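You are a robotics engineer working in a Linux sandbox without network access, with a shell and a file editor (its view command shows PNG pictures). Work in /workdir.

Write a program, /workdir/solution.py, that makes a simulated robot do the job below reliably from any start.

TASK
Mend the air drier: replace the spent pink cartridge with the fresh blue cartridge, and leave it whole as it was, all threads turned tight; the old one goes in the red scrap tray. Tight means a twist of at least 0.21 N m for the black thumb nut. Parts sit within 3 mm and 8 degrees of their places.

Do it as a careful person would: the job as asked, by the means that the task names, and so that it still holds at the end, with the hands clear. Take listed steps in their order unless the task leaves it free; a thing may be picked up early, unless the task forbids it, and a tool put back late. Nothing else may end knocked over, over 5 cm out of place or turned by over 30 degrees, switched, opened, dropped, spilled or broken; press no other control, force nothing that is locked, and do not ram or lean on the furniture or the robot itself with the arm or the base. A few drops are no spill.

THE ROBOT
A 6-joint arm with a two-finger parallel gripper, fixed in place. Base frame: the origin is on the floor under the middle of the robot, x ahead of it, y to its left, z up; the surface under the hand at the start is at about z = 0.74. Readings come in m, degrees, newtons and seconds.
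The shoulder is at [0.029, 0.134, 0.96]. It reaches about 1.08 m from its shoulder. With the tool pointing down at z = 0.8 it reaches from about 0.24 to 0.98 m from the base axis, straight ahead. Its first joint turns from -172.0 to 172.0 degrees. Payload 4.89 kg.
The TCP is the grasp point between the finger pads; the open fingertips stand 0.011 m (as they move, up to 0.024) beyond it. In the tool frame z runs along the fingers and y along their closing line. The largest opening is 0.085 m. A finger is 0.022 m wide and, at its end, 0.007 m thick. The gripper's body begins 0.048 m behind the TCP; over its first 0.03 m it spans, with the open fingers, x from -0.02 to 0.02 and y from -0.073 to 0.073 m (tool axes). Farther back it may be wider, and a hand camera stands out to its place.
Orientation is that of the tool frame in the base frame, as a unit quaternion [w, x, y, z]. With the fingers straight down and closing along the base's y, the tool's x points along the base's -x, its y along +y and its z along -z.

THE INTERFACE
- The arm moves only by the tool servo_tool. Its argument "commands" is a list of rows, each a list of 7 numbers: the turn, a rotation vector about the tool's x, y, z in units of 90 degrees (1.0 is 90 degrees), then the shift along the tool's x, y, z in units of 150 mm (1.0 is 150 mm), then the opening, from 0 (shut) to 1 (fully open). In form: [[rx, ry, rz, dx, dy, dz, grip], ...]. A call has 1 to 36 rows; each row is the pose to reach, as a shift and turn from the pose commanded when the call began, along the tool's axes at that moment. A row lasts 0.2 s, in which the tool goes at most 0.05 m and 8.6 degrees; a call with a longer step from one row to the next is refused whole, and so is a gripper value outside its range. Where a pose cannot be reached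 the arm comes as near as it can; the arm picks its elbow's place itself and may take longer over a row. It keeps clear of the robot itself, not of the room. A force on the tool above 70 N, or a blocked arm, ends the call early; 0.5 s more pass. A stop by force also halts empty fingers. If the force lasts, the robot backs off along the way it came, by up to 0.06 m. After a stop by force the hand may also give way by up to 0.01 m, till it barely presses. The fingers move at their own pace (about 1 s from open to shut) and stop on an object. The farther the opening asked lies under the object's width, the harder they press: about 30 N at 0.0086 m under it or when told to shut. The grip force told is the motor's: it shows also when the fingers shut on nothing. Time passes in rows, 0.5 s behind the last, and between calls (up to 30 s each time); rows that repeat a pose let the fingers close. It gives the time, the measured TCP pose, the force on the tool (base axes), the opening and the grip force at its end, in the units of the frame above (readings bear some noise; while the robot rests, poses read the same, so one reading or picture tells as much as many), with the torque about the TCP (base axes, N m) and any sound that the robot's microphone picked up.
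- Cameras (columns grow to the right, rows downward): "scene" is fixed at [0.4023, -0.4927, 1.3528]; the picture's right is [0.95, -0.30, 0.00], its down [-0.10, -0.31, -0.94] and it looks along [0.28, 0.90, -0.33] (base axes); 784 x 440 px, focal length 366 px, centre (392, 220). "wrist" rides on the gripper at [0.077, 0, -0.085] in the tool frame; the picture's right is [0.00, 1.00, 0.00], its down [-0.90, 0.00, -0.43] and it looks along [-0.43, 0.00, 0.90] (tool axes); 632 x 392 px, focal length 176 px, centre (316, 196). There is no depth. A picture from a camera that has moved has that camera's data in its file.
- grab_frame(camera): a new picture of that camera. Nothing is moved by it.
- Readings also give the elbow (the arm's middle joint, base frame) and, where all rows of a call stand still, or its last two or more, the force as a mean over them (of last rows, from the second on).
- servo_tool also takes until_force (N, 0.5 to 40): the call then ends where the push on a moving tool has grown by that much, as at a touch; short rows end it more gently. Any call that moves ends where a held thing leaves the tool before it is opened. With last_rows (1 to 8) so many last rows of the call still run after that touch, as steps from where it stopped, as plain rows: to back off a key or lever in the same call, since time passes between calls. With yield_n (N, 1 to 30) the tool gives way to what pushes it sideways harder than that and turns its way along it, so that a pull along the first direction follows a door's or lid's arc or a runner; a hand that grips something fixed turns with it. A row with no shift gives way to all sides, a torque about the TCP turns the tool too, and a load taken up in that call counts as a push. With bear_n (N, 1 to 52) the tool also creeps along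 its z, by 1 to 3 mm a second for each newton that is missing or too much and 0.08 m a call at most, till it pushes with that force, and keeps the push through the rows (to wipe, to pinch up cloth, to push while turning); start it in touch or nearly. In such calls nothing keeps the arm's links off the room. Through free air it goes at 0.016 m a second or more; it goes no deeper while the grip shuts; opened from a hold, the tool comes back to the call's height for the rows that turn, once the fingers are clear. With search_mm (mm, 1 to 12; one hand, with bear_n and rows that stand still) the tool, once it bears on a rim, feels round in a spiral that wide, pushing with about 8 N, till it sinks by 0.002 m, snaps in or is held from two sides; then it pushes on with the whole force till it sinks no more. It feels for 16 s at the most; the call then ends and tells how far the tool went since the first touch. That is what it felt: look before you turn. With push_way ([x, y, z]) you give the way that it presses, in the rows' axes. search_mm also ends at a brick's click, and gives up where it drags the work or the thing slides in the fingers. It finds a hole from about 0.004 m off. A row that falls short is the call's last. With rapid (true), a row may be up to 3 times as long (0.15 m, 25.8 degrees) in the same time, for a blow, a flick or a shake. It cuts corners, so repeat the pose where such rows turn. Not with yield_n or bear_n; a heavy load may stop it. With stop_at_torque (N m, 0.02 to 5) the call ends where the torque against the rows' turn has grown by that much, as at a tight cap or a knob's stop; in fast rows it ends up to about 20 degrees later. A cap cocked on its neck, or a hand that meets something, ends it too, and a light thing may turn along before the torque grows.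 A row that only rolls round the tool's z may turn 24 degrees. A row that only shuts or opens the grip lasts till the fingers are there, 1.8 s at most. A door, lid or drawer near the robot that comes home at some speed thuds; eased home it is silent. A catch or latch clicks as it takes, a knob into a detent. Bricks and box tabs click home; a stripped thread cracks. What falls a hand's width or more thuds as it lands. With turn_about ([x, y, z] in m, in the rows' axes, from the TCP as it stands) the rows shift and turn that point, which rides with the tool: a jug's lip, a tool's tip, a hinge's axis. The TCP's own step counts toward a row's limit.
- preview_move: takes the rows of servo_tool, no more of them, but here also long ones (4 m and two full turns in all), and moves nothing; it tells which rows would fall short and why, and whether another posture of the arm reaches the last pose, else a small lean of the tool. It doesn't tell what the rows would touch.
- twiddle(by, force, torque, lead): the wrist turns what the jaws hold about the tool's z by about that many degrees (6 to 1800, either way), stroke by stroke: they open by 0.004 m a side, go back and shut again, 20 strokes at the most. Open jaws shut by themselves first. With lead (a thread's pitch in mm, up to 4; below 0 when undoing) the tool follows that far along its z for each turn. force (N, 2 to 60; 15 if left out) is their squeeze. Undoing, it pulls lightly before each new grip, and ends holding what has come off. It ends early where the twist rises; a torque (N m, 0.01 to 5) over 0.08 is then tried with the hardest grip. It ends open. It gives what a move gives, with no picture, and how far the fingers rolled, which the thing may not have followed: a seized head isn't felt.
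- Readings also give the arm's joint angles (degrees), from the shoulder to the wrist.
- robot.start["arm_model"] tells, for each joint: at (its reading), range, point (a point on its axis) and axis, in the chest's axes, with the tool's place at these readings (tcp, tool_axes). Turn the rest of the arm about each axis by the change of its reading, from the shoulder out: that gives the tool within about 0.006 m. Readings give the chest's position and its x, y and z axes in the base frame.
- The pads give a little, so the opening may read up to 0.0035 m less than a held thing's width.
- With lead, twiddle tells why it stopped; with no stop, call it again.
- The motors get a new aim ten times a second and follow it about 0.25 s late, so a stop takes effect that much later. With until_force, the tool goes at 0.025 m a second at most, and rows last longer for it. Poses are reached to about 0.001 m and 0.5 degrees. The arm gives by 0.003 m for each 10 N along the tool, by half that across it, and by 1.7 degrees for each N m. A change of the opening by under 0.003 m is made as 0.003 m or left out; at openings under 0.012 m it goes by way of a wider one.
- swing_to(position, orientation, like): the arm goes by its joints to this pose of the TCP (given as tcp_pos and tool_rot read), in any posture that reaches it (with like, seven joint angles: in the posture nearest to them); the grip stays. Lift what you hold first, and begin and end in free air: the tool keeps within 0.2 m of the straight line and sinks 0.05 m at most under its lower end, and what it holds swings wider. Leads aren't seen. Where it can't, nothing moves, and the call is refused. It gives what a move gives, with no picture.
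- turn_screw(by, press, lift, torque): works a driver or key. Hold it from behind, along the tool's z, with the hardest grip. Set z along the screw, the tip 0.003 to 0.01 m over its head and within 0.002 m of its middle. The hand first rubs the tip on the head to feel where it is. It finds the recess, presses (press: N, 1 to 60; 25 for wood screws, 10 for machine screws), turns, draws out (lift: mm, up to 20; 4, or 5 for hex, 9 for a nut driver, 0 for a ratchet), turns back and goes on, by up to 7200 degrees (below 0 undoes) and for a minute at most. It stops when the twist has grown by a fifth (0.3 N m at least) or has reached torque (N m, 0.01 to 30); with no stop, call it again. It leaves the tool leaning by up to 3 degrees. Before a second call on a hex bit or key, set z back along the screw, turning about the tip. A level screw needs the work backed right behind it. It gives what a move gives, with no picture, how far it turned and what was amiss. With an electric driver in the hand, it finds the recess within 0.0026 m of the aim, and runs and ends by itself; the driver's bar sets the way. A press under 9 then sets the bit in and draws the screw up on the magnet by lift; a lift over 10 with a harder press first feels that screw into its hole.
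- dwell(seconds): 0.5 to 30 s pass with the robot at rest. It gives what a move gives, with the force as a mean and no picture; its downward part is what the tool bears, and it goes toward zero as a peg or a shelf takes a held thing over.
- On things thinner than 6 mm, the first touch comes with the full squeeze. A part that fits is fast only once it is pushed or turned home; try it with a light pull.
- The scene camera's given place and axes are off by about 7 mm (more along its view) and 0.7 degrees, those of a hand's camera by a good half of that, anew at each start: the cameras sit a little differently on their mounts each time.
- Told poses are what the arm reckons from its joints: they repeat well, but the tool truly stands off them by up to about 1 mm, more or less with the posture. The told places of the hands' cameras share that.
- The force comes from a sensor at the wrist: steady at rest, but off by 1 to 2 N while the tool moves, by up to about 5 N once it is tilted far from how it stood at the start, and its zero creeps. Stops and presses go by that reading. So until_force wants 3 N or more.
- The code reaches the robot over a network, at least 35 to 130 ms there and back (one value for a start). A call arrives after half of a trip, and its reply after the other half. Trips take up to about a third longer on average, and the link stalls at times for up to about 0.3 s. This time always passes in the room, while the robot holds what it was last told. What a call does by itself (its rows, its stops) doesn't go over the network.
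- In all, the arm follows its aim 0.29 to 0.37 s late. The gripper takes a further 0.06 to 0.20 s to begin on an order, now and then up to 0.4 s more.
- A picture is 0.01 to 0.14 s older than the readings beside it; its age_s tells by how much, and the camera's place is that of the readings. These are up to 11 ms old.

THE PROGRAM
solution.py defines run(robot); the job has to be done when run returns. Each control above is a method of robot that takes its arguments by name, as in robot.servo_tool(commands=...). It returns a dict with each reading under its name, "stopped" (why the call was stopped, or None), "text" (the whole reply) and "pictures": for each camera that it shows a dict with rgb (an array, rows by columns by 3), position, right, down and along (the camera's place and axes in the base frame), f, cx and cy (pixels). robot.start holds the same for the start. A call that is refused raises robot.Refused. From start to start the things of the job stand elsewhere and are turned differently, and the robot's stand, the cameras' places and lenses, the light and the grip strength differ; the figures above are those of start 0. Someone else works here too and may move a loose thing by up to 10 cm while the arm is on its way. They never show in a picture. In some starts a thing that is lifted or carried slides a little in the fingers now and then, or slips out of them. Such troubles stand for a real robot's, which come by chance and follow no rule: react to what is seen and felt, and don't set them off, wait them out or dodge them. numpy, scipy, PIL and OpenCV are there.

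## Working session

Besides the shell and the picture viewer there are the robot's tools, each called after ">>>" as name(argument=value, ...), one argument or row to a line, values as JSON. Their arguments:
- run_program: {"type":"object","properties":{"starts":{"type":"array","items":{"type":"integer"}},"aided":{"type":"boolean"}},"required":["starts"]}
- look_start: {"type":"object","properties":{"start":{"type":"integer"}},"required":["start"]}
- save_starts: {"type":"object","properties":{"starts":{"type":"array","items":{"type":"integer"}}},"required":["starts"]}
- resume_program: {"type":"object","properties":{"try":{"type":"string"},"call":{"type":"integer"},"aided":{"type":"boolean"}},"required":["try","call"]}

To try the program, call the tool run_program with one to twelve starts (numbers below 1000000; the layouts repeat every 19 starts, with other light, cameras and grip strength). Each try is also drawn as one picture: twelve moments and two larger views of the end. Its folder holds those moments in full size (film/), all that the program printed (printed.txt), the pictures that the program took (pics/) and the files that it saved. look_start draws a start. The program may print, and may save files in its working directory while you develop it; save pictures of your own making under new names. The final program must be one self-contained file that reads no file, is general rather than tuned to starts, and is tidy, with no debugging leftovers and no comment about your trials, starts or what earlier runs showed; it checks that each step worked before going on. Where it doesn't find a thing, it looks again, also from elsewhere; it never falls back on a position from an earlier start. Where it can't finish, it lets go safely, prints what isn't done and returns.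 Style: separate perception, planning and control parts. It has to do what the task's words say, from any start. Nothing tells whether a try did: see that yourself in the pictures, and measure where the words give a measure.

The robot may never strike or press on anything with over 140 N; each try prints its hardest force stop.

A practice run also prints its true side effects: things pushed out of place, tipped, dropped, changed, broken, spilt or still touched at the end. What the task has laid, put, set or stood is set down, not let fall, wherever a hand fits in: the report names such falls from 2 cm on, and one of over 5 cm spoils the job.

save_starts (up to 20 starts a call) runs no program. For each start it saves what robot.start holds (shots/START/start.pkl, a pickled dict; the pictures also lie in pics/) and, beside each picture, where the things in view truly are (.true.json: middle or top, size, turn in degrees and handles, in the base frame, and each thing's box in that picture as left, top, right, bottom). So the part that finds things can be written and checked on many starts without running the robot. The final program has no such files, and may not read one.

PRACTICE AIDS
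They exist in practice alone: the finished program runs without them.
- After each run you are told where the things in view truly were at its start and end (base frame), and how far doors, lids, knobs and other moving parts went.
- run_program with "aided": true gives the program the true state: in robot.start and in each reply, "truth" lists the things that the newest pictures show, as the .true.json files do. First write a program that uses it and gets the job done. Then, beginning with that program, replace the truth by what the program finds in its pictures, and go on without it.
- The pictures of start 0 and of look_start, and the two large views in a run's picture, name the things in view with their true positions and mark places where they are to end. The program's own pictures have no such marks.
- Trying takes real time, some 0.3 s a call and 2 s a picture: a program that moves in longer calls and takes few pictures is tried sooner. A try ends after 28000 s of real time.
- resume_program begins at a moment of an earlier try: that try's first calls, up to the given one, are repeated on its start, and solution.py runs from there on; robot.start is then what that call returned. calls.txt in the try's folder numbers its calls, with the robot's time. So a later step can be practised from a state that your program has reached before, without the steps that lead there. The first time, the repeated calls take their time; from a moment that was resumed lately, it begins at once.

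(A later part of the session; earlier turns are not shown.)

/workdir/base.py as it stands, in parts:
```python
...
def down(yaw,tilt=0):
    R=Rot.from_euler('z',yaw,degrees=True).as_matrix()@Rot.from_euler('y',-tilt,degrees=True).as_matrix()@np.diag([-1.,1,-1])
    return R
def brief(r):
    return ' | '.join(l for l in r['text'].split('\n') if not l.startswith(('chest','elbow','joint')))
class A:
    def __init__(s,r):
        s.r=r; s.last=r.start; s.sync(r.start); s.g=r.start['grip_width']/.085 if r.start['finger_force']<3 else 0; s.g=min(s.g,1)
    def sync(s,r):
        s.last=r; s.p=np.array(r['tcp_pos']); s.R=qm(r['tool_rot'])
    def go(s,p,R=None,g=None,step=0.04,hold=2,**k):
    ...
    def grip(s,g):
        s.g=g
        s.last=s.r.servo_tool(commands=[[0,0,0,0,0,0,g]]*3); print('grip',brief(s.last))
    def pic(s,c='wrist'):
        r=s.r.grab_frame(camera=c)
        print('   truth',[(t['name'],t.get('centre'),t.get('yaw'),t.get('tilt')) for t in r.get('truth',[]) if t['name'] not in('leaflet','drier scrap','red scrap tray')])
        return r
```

View /tmp/a.png

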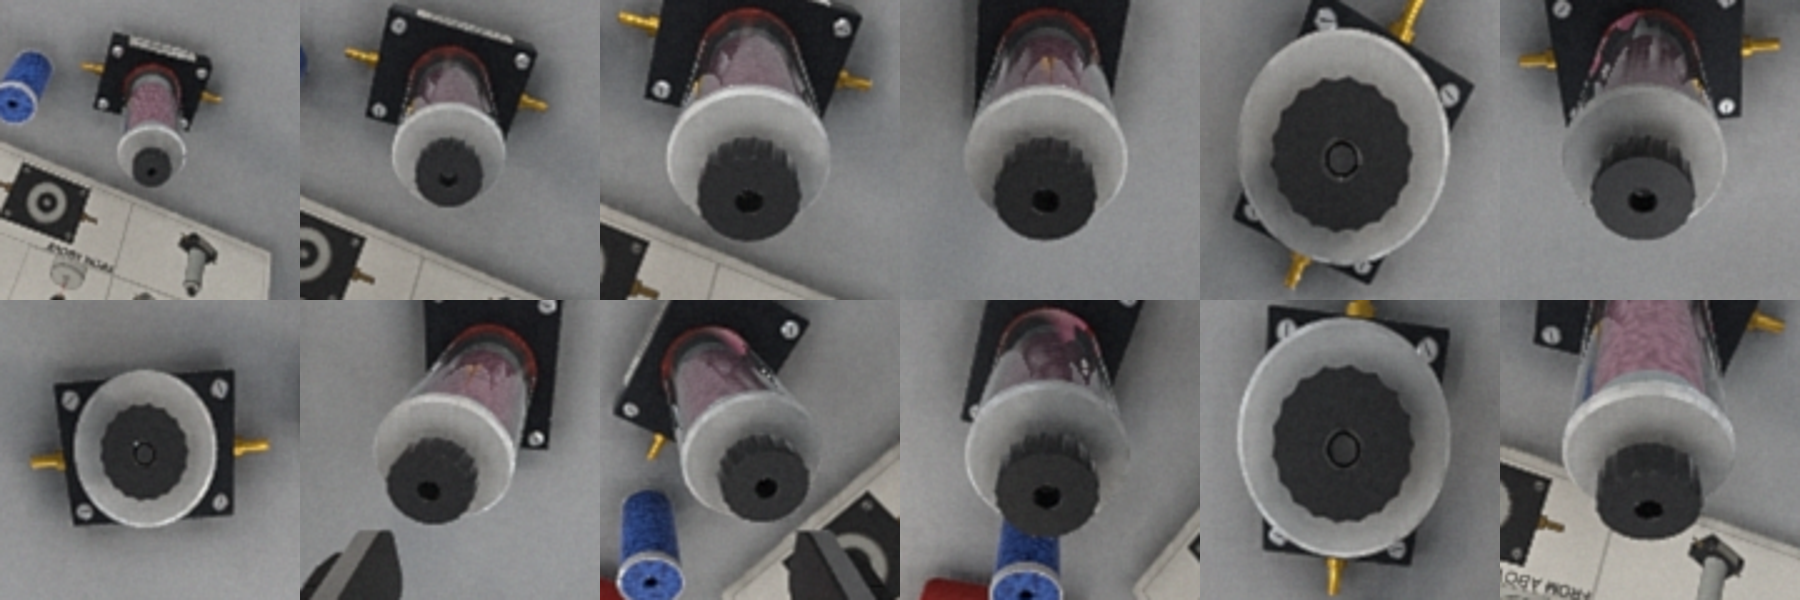

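View /tmp/b.png

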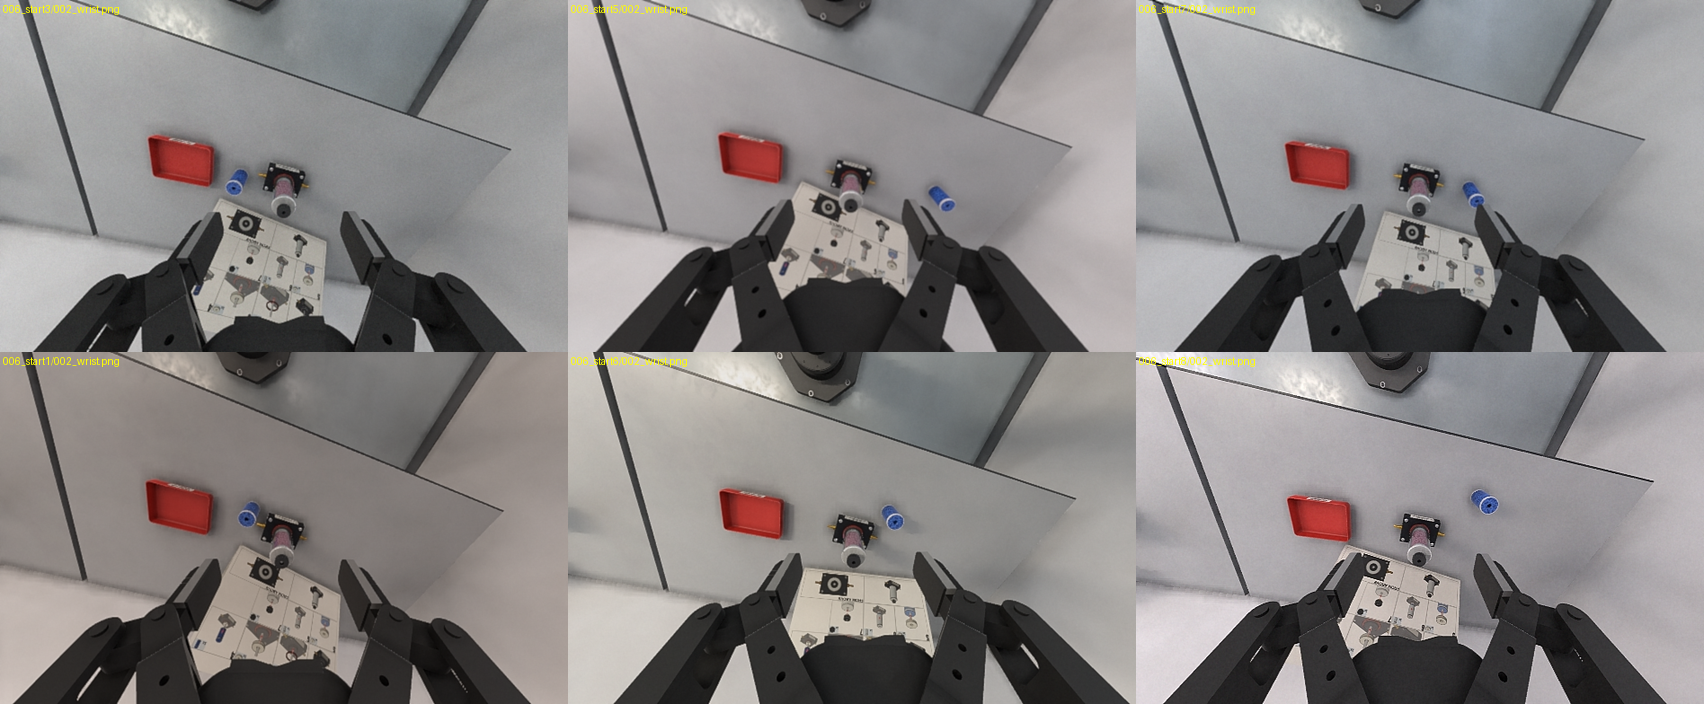

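```bash
cd /workdir; cat > cal0.py <<'E'
import pickle,numpy as np,cv2,sys
from scipy.spatial.transform import Rotation as Rot
from scipy.optimize import least_squares
from scipy.ndimage import map_coordinates,gaussian_filter1d
def qm(q): return Rot.from_quat([q[1],q[2],q[3],q[0]]).as_matrix()
def cam(p,x):
    R=np.array([p['right'],p['down'],p['along']]).T
    return p['position']+R@x[:3]*1e-3, R@Rot.from_rotvec(x[3:6]*1e-2).as_matrix()
def proj(p,x,P):
    c,R=cam(p,x); d=(P-c)@R
    return np.stack([p['cx']+p['f']*d[:,0]/d[:,2],p['cy']+p['f']*d[:,1]/d[:,2]],1)
th=np.linspace(0,2*np.pi,96,endpoint=False); N=np.stack([np.cos(th),np.sin(th),0*th],1); Tn=np.stack([-np.sin(th),np.cos(th),0*th],1)
def cal(L,c0,use,top=.905,show=False):
    x=np.zeros(10); x[6:8]=c0*1e3
    def pts(x,lo): return np.array([x[6]*1e-3,x[7]*1e-3,top])+N*(.0157+x[8]*1e-3)-lo[:,None]*np.array([0,0,.02+x[9]*1e-3])
    for k in [10,7,4,2.5,2,2]:
        obs=[]
        for i in use:
            p=L[i]['pictures']['wrist']; g=p['rgb'].astype(float).mean(2)
            c,R=cam(p,x); lo=(N@(c-np.array([x[6],x[7],0])*1e-3)>.0157)*1.
            P=pts(x,lo); uv=proj(p,x,P); t=proj(p,x,P+Tn*1e-4)-uv; n=np.stack([t[:,1],-t[:,0]],1); n/=np.linalg.norm(n,axis=1)[:,None]
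            n*=np.sign(((uv-uv.mean(0))*n).sum(1))[:,None]
            s=np.arange(-k-2,k+2.01,.25); Q=uv[:,None]+n[:,None]*s[None,:,None]
            v=map_coordinates(g,[Q[...,1]-.5,Q[...,0]-.5],order=1)
            d=gaussian_filter1d(v,2.5,order=1,axis=1)*4
            sc=d/(gaussian_filter1d(v,2.5,axis=1)+10); 
            j=np.argmax((d*(sc>.6*sc.max(1,keepdims=True)))[:,8:-8],1)+8; r=np.arange(len(j))
            a,b,cc=d[r,j-1],d[r,j],d[r,j+1]; off=np.clip(.5*(a-cc)/np.minimum(a-2*b+cc,-1e-6),-1,1)
            e=uv+n*(s[j]+off*.25)[:,None]; obs.append((p,lo,n,e,(b>5)*1.))
        def res(x): return np.concatenate([((proj(p,x,pts(x,lo))-e)*n).sum(1)*w for p,lo,n,e,w in obs]+[x[:3]/4*.3,x[3:6]/.6*.3,x[8:]/.5*.3])
        x=least_squares(res,x,loss='cauchy',f_scale=max(.5,k/4)).x
    r=res(x)[:-8].reshape(len(use),-1)
    per=[]
    for (p,lo,n,e,w) in obs:
        y=least_squares(lambda y:((proj(p,x,pts(x,lo)+[y[0]*1e-3,y[1]*1e-3,0])-e)*n).sum(1)*w,[0,0],loss='cauchy',f_scale=.5).x; per.append(np.linalg.norm(y))
    return x,np.median(abs(r)),per
if __name__=='__main__':
  np.set_printoptions(precision=2,suppress=True,linewidth=200)
  for s in range(10):
    L=pickle.load(open(f'runs/006_start{s}/log.pkl','rb'))
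    c0=np.array([t for t in L[0]['truth'] if t['name']=='clear drier hood'][0]['centre'][:2])
    M=np.array([np.r_[qm(g['move']['tool_rot']).T@(g['pictures']['wrist']['position']-g['move']['tcp_pos']),qm(g['move']['tool_rot']).T@g['pictures']['wrist']['along']] for g in L[1:13]])*1e3
    top=L[-1]['tcp_pos'][2]-.0238
    print(s,'mount',M.mean(0),M.std(0),'top',round(top,4))
    for use in [range(1,13),[1,3,5,6,10]]:
        x,m,per=cal(L,c0,use,top); x[6:8]-=c0*1e3; print('   ',x,round(m,2),np.array(per))
E
python3 cal0.py
```

```text
0 mount [  76.72    0.    -84.94 -430.25    0.28  902.72] [0.36 0.35 0.14 0.76 1.04 0.34] top 0.905
    [ 0.33  0.88  7.04  0.48 -0.25  0.4   0.25  0.18 -0.48 -8.53] 0.24 [0.23 0.31 0.21 0.09 0.11 0.18 0.02 0.23 0.12 0.18 0.08 0.49]
    [-0.15  0.65  7.09  0.36  0.07  0.9   0.21  0.2  -0.47 -9.42] 0.2 [0.03 0.06 0.01 0.05 0.07]
1 mount [  76.71   -0.09  -85.05 -430.18   -0.48  902.74] [0.38 0.36 0.25 1.22 0.81 0.57] top 0.9051
    [ 2.06 -0.63  6.47  0.16  0.65 -0.57 -0.35  0.6  -0.45 -8.66] 0.24 [0.41 0.07 0.22 0.21 0.02 0.19 0.04 0.15 0.21 0.12 0.13 0.09]
    [ 2.16 -0.65  6.56  0.12  0.55 -0.34 -0.45  0.66 -0.45 -8.94] 0.26 [0.03 0.16 0.01 0.11 0.15]
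2 mount [  76.7    -0.12  -85.18 -430.06    0.85  902.81] [0.5  0.55 0.2  0.76 0.71 0.34] top 0.9058
    [ 1.02  1.46 -2.19 -0.14 -0.25  0.08  0.84  0.33 -0.48 -8.62] 0.22 [0.23 0.1  0.14 0.03 0.1  0.25 0.02 0.   0.13 0.14 0.11 0.46]
    [ 0.86  1.42 -2.22 -0.18 -0.13  0.46  0.72  0.33 -0.43 -9.63] 0.22 [0.04 0.19 0.01 0.12 0.17]
3 mount [  76.96   -0.17  -85.05 -430.27    0.57  902.7 ] [0.4  0.46 0.17 0.71 0.78 0.34] top 0.9048
    [ 2.07 -4.23  6.3  -0.22 -0.31  0.22  0.56  0.63 -0.44 -8.52] 0.22 [0.17 0.2  0.31 0.05 0.13 0.29 0.04 0.24 0.13 0.17 0.08 0.22]
    [ 1.91 -4.32  5.93 -0.25 -0.22  0.46  0.52  0.55 -0.36 -9.2 ] 0.25 [0.03 0.19 0.01 0.17 0.24]
4 mount [  76.76   -0.04  -85.06 -430.27   -0.57  902.71] [0.57 0.45 0.17 0.82 0.97 0.4 ] top 0.9051
    [ 5.49  2.53 -0.75  0.59  0.1  -0.57  0.58 -0.56 -0.39 -8.67] 0.24 [0.14 0.02 0.33 0.17 0.05 0.21 0.04 0.17 0.26 0.23 0.1  0.09]
    [ 5.54  2.41 -0.97  0.55  0.09 -0.52  0.48 -0.64 -0.37 -9.46] 0.25 [0.   0.2  0.   0.14 0.21]
5 mount [  76.8    -0.12  -85.21 -430.34   -0.2   902.66] [0.52 0.54 0.16 0.99 0.88 0.46] top 0.9042
    [ 2.94  1.95 -3.79 -0.72  0.08  0.3  -0.02  0.57 -0.55 -8.94] 0.21 [0.2  0.23 0.03 0.07 0.14 0.26 0.19 0.23 0.25 0.3  0.1  0.29]
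    [ 2.68  2.07 -4.07 -0.68  0.3   0.93 -0.08  0.38 -0.48 -9.76] 0.22 [0.05 0.12 0.02 0.14 0.17]
6 mount [  76.66   -0.01  -85.11 -430.5     0.23  902.6 ] [0.46 0.44 0.21 1.22 1.31 0.56] top 0.905
    [-4.79  3.44 -0.58  0.81  0.43  0.8   0.82  0.56 -0.4  -8.68] 0.23 [0.29 0.16 0.27 0.23 0.25 0.06 0.12 0.05 0.27 0.12 0.05 0.28]
    [-4.32  3.34 -0.68  0.71  0.08  0.11  0.83  0.53 -0.37 -9.78] 0.22 [0.03 0.09 0.   0.08 0.1 ]
7 mount [  76.91    0.15  -85.09 -430.75    0.21  902.48] [0.51 0.55 0.15 0.98 1.33 0.48] top 0.9053
    [-1.22  0.63 -1.34  0.74  0.83 -0.14 -0.21  1.17 -0.48 -8.72] 0.2 [0.12 0.2  0.1  0.22 0.09 0.12 0.1  0.05 0.08 0.13 0.08 0.55]
    [-1.18  0.61 -1.44  0.71  0.79 -0.18 -0.26  1.2  -0.44 -9.49] 0.19 [0.04 0.08 0.01 0.12 0.11]
8 mount [  76.72   -0.    -85.04 -430.58   -0.6   902.54] [0.52 0.5  0.18 0.96 1.22 0.46] top 0.905
    [ 0.66  2.12 -1.34  0.22  0.05 -0.92  0.44 -0.63 -0.38 -8.49] 0.24 [0.4  0.14 0.14 0.16 0.09 0.09 0.14 0.32 0.14 0.11 0.06 0.12]
    [ 0.59  2.17 -1.68  0.27  0.09 -0.87  0.37 -0.7  -0.35 -9.2 ] 0.26 [0.02 0.03 0.01 0.03 0.05]
9 mount [  76.86    0.21  -85.09 -430.61    0.22  902.52] [0.49 0.39 0.13 1.04 1.12 0.49] top 0.9047
    [-0.52 -3.86 -3.92 -0.1  -0.38  0.94  0.8   1.36 -0.43 -8.69] 0.23 [0.16 0.15 0.29 0.15 0.09 0.13 0.07 0.27 0.12 0.05 0.04 0.33]
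    [-0.34 -4.01 -4.08 -0.18 -0.53  0.71  0.79  1.3  -0.39 -9.56] 0.2 [0.01 0.11 0.01 0.1  0.1 ]
```

```bash
cd /workdir; python3 - <<'E'
from cal0 import *
np.set_printoptions(precision=2,suppress=True,linewidth=200)
A=[];B=[];C=[];RA=[];RB=[];RC=[];MM=[]
for s in range(10):
    L=pickle.load(open(f'runs/006_start{s}/log.pkl','rb'))
    a=[];b=[];ra=[];rb=[]
    for g in L[1:13]:
        p=g['pictures']['wrist']; Rc=np.array([p['right'],p['down'],p['along']]).T
        Rm=np.array([[0,1,0],[-.90265,0,-.43037],[-.43037,0,.90265]]).T
        Rt=Rc@Rm.T; t=p['position']-Rt@[.0768,0,-.0851]
        a.append(t-g['cmd'][0]); b.append(np.array(g['move']['tcp_pos'])-g['cmd'][0])
        ra.append(Rot.from_matrix(g['cmd'][1].T@Rt).as_rotvec(degrees=True)); rb.append(Rot.from_matrix(g['cmd'][1].T@qm(g['move']['tool_rot'])).as_rotvec(degrees=True))
        MM.append(Rc.T@(np.array(g['move']['tcp_pos'])-p['position']))
    a=np.array(a)*1e3;b=np.array(b)*1e3;ra=np.array(ra);rb=np.array(rb)
    print(s,'cam-cmd',a.mean(0),a.std(0),'tcp-cmd',b.mean(0),b.std(0),'cam-tcp',(a-b).std(0),'rot',ra.std(0),rb.std(0),(ra-rb).std(0), ra.mean(0))
print(np.mean(MM,0)*1e3,np.std(MM,0)*1e3)
E
```

```text
0 cam-cmd [ 0.09  0.16 -0.27] [0.21 0.28 0.24] tcp-cmd [-0.08 -0.17 -0.12] [0.22 0.27 0.29] cam-tcp [0.14 0.12 0.1 ] rot [0.11 0.08 0.12] [0.14 0.09 0.12] [0.06 0.05 0.05] [ 0.02 -0.03 -0.01]
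1 cam-cmd [ 0.3  -0.01 -0.32] [0.26 0.17 0.18] tcp-cmd [-0.09  0.32 -0.28] [0.26 0.25 0.19] cam-tcp [0.18 0.26 0.17] rot [0.15 0.1  0.06] [0.18 0.15 0.07] [0.06 0.08 0.04] [-0.09  0.    0.03]
2 cam-cmd [ 0.36  0.31 -0.18] [0.24 0.18 0.27] tcp-cmd [-0.3   0.11 -0.25] [0.36 0.31 0.26] cam-tcp [0.18 0.17 0.14] rot [0.08 0.09 0.09] [0.09 0.11 0.1 ] [0.04 0.05 0.03] [-0.01 -0.01 -0.14]
3 cam-cmd [-0.35 -0.25 -0.05] [0.26 0.38 0.24] tcp-cmd [ 0.21 -0.    0.02] [0.25 0.31 0.29] cam-tcp [0.13 0.17 0.15] rot [0.12 0.09 0.08] [0.14 0.08 0.08] [0.04 0.04 0.05] [ 0.02 -0.02 -0.09]
4 cam-cmd [ 0.79 -0.02  0.08] [0.27 0.32 0.23] tcp-cmd [0.03 0.03 0.11] [0.31 0.24 0.28] cam-tcp [0.18 0.25 0.17] rot [0.09 0.08 0.09] [0.09 0.08 0.07] [0.05 0.05 0.07] [-0.06 -0.11  0.08]
5 cam-cmd [ 0.47  0.05 -0.06] [0.27 0.28 0.37] tcp-cmd [-0.29  0.04 -0.18] [0.28 0.3  0.34] cam-tcp [0.15 0.12 0.12] rot [0.14 0.06 0.1 ] [0.1 0.1 0.1] [0.05 0.06 0.04] [-0.04 -0.04 -0.05]
6 cam-cmd [ 0.73  0.22 -0.18] [0.2  0.2  0.19] tcp-cmd [ 0.01  0.14 -0.23] [0.15 0.19 0.24] cam-tcp [0.16 0.22 0.19] rot [0.13 0.16 0.09] [0.1  0.17 0.1 ] [0.08 0.08 0.04] [-0.09 -0.    0.05]
7 cam-cmd [-0.12  0.75 -0.1 ] [0.21 0.16 0.2 ] tcp-cmd [-0.03  0.06 -0.11] [0.31 0.22 0.26] cam-tcp [0.19 0.15 0.14] rot [0.11 0.1  0.13] [0.13 0.14 0.11] [0.07 0.06 0.05] [-0.02 -0.03 -0.09]
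8 cam-cmd [ 0.54 -0.07 -0.24] [0.28 0.28 0.25] tcp-cmd [-0.22  0.08 -0.23] [0.21 0.16 0.29] cam-tcp [0.13 0.22 0.17] rot [0.1  0.12 0.08] [0.08 0.09 0.11] [0.07 0.06 0.07] [ 0.04 -0.08  0.1 ]
9 cam-cmd [0.62 0.49 0.21] [0.21 0.3  0.26] tcp-cmd [ 0.22 -0.03  0.19] [0.24 0.19 0.32] cam-tcp [0.19 0.17 0.15] rot [0.08 0.14 0.09] [0.11 0.14 0.09] [0.06 0.07 0.04] [ 0.04 -0.03 -0.05]
[  0.01  32.69 109.84] [0.51 0.46 0.27]
```

```bash
cd /workdir; sed -i 's/^def qm/_f=open("dev.txt","w")\ndef print(*a): _f.write(" ".join(map(str,a))+"\\n"); _f.flush()\ndef qm/' base.py; cat base.py > solution.py; cat >> solution.py <<'E'
def run(robot):
    a=A(robot); a.g=0
    c=np.array([.668,.41,0]); z=np.array([0,0,1.]); x=np.array([1.,0,0]); y=np.array([0,1.,0])
    R=down(0)
    for o in [x*.004,x*.002,x*.001,-x*.001,-x*.002,-x*.003,y*.002,y*.001,-y*.001,-y*.002]:
        a.go(c+o+z*.984,R); print('OFF',o); a.go(c+o+z*.968,step=.002,until_force=3); a.go(c+o+z*.984,R)
    for o in [x*.003,-x*.002+y*.003]:
      a.go(c+o+z*.984,R); a.go(c+o+z*.970,step=.002,until_force=3)
      r=robot.servo_tool(commands=[[0,0,0,0,0,0,0]]*5,bear_n=5,search_mm=5); print('SEARCH',brief(r)); a.sync(r); a.pic()
      a.go(a.p*[1,1,0]+z*.984,R)
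    a.go(c+z*.984,R);
    a.go(c+z*.88,R,step=.01,until_force=6); a.go(c+z*.858,R,step=.003,until_force=4); a.grip(.06/.085); a.go(c+z*.95); a.pic()
    pn=c-x*.12; ph=c-x*.11-y*.24; pf=c-x*.12-y*.12
    a.go(pf+z*.95); a.go(pf+z*.79);a.pic(); a.go(pf+z*.765); a.grip(.033/.085); a.pic()
    a.go(pf+z*.94); a.go(c+z*.94)
    for o in [x*.002,x*.001,-x*.001,-x*.002,y*.002,y*.001,-y*.001,-y*.002]:
        a.go(c+o+z*.93,R); print('OFF',o); a.go(c+o+z*.914,step=.002,until_force=3); a.go(c+o+z*.93,R)
    a.pic()
    o=x*.003
    a.go(c+o+z*.93,R); a.go(c+o+z*.914,step=.002,until_force=3)
    r=robot.servo_tool(commands=[[0,0,0,0,0,0,a.g]]*5,bear_n=3,search_mm=5); print('SEARCH',brief(r)); a.sync(r); a.pic()
    a.go(a.p*[1,1,0]+z*.885,step=.003,until_force=4); a.grip(.06/.085); a.go(c+z*.95); a.pic()
    a.go(ph+z*.95,g=.075/.085); a.go(ph+z*.843); a.grip(0); a.go(ph+z*1.02); a.go(c+z*1.02); a.go(c+z*.90,step=.01,until_force=4)
    for o in [x*.003,x*.002,x*.001,-x*.001,-x*.002,y*.002,-y*.002]:
        a.go(c+o+z*.90,R); print('OFF',o); a.go(c+o+z*.87,step=.002,until_force=3); a.go(c+o+z*.90,R)
    a.go(c+z*.9)
    a.go(c+z*.865,step=.003,until_force=4); a.pic(); a.grip(.075/.085); a.go(c+z*.95); a.pic()
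    a.go(pn+z*.95,g=.05/.085); a.go(pn+z*.80); a.pic(); a.go(pn+z*.7665); a.grip(0); a.go(pn+z*.94); a.go(c+z*.94)
    for o in [x*.003,x*.002,x*.001,-x*.001,-x*.002,y*.002,-y*.002]:
        a.go(c+o+z*.93,R); print('OFF',o); a.go(c+o+z*.91,step=.002,until_force=3); a.go(c+o+z*.93,R)
    a.go(c+z*.93); a.go(c+z*.91,step=.002,until_force=4); a.pic()
E
```

```text
(no output)
```

>>> resume_program(
  try="runs/004_start0",
  call=109,
  aided=true,
)

```text
start 0: the program ran to its end; ended at 571 s after 151 calls; force stops 0; side effects: drier nut is still touched; picture: runs/007_start0/film.png
truly, at the start (base frame, m): red bowl seal middle [0.668, 0.41, 0.77], turned -90.0 degrees; fresh blue cartridge middle [0.562, 0.534, 0.782], turned 79.0 degrees; clear drier hood middle [0.668, 0.41, 0.828], turned -90.0 degrees; black thumb nut middle [0.668, 0.41, 0.895], turned -90.0 degrees; spent pink cartridge middle [0.668, 0.41, 0.828], turned -90.0 degrees; drier scrap top [0.688, 0.12, 0.744], turned -87.0 degrees
truly, at the end (base frame, m): red bowl seal middle [0.668, 0.41, 0.77], turned -90.0 degrees; fresh blue cartridge middle [0.669, 0.41, 0.828], turned 79.0 degrees; clear drier hood middle [0.669, 0.409, 0.829], turned -90.0 degrees; black thumb nut middle [0.669, 0.41, 0.906], turned -90.0 degrees; spent pink cartridge middle [0.688, 0.121, 0.786], turned -90.0 degrees; drier scrap top [0.688, 0.12, 0.744], turned -87.0 degrees; leaflet middle [0.87, 0.489, 0.873], turned -85.0 degrees; red scrap tray middle [0.688, 0.12, 0.755], turned -87.0 degrees
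```

```bash
cd /workdir; sed -E 's/\| tool_rot: [^|]*//; s/\| ft_force: [^|]*//; s/\| moment: [^|]*//; s/tcp_pos: //; s/stopped in row [0-9]*: the force on the tool changed by as much as was asked; the commanded pose.*/TOUCH/; s/^go \[[^]]*\] t: [0-9.]* \|//; s/grip_width/w/; s/finger_force/ff/' runs/007_start0/dev.txt | grep -v truth | awk '/^OFF/{o=$0; getline; print o,$0; next} /SEARCH|TOUCH|^grip/{print}' | cut -c1-300
```

```text
OFF [0.004 0.    0.   ]  [0.6717, 0.4096, 0.9766] | w: 0.0412 | ff: 29.5 | TOUCH
OFF [0.002 0.    0.   ]  [0.6693, 0.4097, 0.9746] | w: 0.0412 | ff: 29.5 | TOUCH
OFF [0.001 0.    0.   ]  [0.6696, 0.4099, 0.9747] | w: 0.0412 | ff: 29.5 | TOUCH
OFF [-0.001 -0.    -0.   ]  [0.6675, 0.4105, 0.9679] | mean force: [0.0, 1.02, -0.62] | w: 0.0412 | ff: 29.1
OFF [-0.002 -0.    -0.   ]  [0.667, 0.4102, 0.9742] | w: 0.0412 | ff: 29.5 | TOUCH
OFF [-0.003 -0.    -0.   ]  [0.664, 0.4102, 0.9768] | w: 0.0412 | ff: 29.3 | TOUCH
OFF [0.    0.002 0.   ]  [0.6677, 0.4113, 0.9752] | w: 0.0412 | ff: 29.4 | TOUCH
OFF [0.    0.001 0.   ]  [0.6681, 0.4114, 0.9745] | w: 0.0412 | ff: 29.5 | TOUCH
OFF [-0.    -0.001 -0.   ]  [0.6685, 0.4095, 0.9684] | mean force: [-0.3, 1.06, -0.37] | w: 0.0412 | ff: 29.6
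OFF [-0.    -0.002 -0.   ]  [0.6684, 0.4086, 0.9684] | mean force: [-0.31, 1.29, -0.53] | w: 0.0412 | ff: 29.5
 [0.6705, 0.4098, 0.9753] | w: 0.0412 | ff: 29.8 | TOUCH
SEARCH t: 379.5 | [0.6682, 0.4094, 0.9021] | mean force: [-1.25, 0.88, 0.05] | w: 0.0412 | ff: 29.2 | the tool went since the first touch: [-0.002, -0.0003, -0.0724]
 [0.6668, 0.4135, 0.9769] | w: 0.0412 | ff: 29.2 | TOUCH
SEARCH t: 394.3 | [0.6675, 0.4105, 0.9007] | mean force: [-0.28, 0.86, 0.6] | w: 0.0412 | ff: 29.0 | the tool went since the first touch: [0.0008, -0.003, -0.076]
 [0.6685, 0.4101, 0.8647] | w: 0.0412 | ff: 29.1 | TOUCH
grip t: 406.3 | [0.6683, 0.4101, 0.8637] | mean force: [-0.78, 0.85, 0.86] | w: 0.0608 | ff: 0.0
grip t: 414.7 | [0.5481, 0.2907, 0.7644] | mean force: [-0.5, 1.25, 1.54] | w: 0.0347 | ff: 5.5
OFF [0.002 0.    0.   ]  [0.6697, 0.4103, 0.9208] | w: 0.0347 | ff: 5.3 | TOUCH
OFF [0.001 0.    0.   ]  [0.6691, 0.4097, 0.9203] | w: 0.0347 | ff: 5.1 | TOUCH
OFF [-0.001 -0.    -0.   ]  [0.6678, 0.4102, 0.9195] | w: 0.0347 | ff: 5.3 | TOUCH
OFF [-0.002 -0.    -0.   ]  [0.665, 0.4098, 0.9223] | w: 0.0347 | ff: 5.5 | TOUCH
OFF [0.    0.002 0.   ]  [0.6684, 0.4124, 0.9222] | w: 0.0347 | ff: 5.3 | TOUCH
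OFF [0.    0.001 0.   ]  [0.6679, 0.4105, 0.9203] | w: 0.0347 | ff: 5.0 | TOUCH
OFF [-0.    -0.001 -0.   ]  [0.6685, 0.4098, 0.92] | w: 0.0347 | ff: 5.4 | TOUCH
OFF [-0.    -0.002 -0.   ]  [0.6675, 0.4069, 0.9222] | w: 0.0347 | ff: 5.3 | TOUCH
 [0.671, 0.41, 0.9213] | w: 0.0347 | ff: 5.2 | TOUCH
SEARCH t: 466.7 | [0.6693, 0.4099, 0.9018] | mean force: [-1.42, 1.33, 2.76] | w: 0.0347 | ff: 5.2 | the tool went since the first touch: [-0.0021, -0.0001, -0.0191] | stopped in row 5: it sank and bears again, or is held from two sides; the commanded pose is now the measured one
 [0.6691, 0.41, 0.9012] | w: 0.0347 | ff: 5.0 | TOUCH
grip t: 469.5 | [0.6689, 0.41, 0.9022] | mean force: [-0.8, 0.82, 0.38] | w: 0.0605 | ff: 0.1
grip t: 476.9 | [0.5578, 0.1701, 0.8437] | mean force: [-0.53, 1.03, 0.77] | w: 0.0561 | ff: 29.5
OFF [0.003 0.    0.   ]  [0.6705, 0.4103, 0.893] | w: 0.0561 | ff: 30.1 | TOUCH
OFF [0.002 0.    0.   ]  [0.6703, 0.4099, 0.8929] | w: 0.0561 | ff: 29.6 | TOUCH
OFF [0.001 0.    0.   ]  [0.6693, 0.41, 0.892] | w: 0.0561 | ff: 29.4 | TOUCH
OFF [-0.001 -0.    -0.   ]  [0.6669, 0.4096, 0.8758] | w: 0.0561 | ff: 29.6 | TOUCH
OFF [-0.002 -0.    -0.   ]  [0.6661, 0.41, 0.8759] | w: 0.0561 | ff: 29.6 | TOUCH
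OFF [0.    0.002 0.   ]  [0.6678, 0.4115, 0.8913] | w: 0.0561 | ff: 29.6 | TOUCH
OFF [-0.    -0.002 -0.   ]  [0.6683, 0.409, 0.8914] | w: 0.0561 | ff: 29.4 | TOUCH
 [0.6677, 0.4099, 0.8756] | w: 0.0561 | ff: 29.3 | TOUCH
grip t: 526.9 | [0.6677, 0.4099, 0.8756] | mean force: [-0.87, 1.05, 0.68] | w: 0.0753 | ff: 0.0
grip t: 535.0 | [0.548, 0.4099, 0.7668] | mean force: [-0.85, 1.27, 0.79] | w: 0.0319 | ff: 29.2
OFF [0.003 0.    0.   ]  [0.6712, 0.4096, 0.9249] | w: 0.0319 | ff: 29.8 | TOUCH
OFF [0.002 0.    0.   ]  [0.6703, 0.4097, 0.9245] | w: 0.0319 | ff: 29.4 | TOUCH
OFF [0.001 0.    0.   ]  [0.6691, 0.4102, 0.9237] | w: 0.0319 | ff: 29.9 | TOUCH
OFF [-0.001 -0.    -0.   ]  [0.6677, 0.41, 0.9192] | w: 0.0319 | ff: 29.6 | TOUCH
OFF [-0.002 -0.    -0.   ]  [0.6651, 0.4096, 0.9249] | w: 0.0319 | ff: 29.9 | TOUCH
OFF [0.    0.002 0.   ]  [0.6679, 0.4117, 0.9243] | w: 0.0319 | ff: 29.8 | TOUCH
OFF [-0.    -0.002 -0.   ]  [0.6678, 0.409, 0.9234] | w: 0.0319 | ff: 29.7 | TOUCH
 [0.6682, 0.4098, 0.9231] | w: 0.0319 | ff: 29.9 | TOUCH
```

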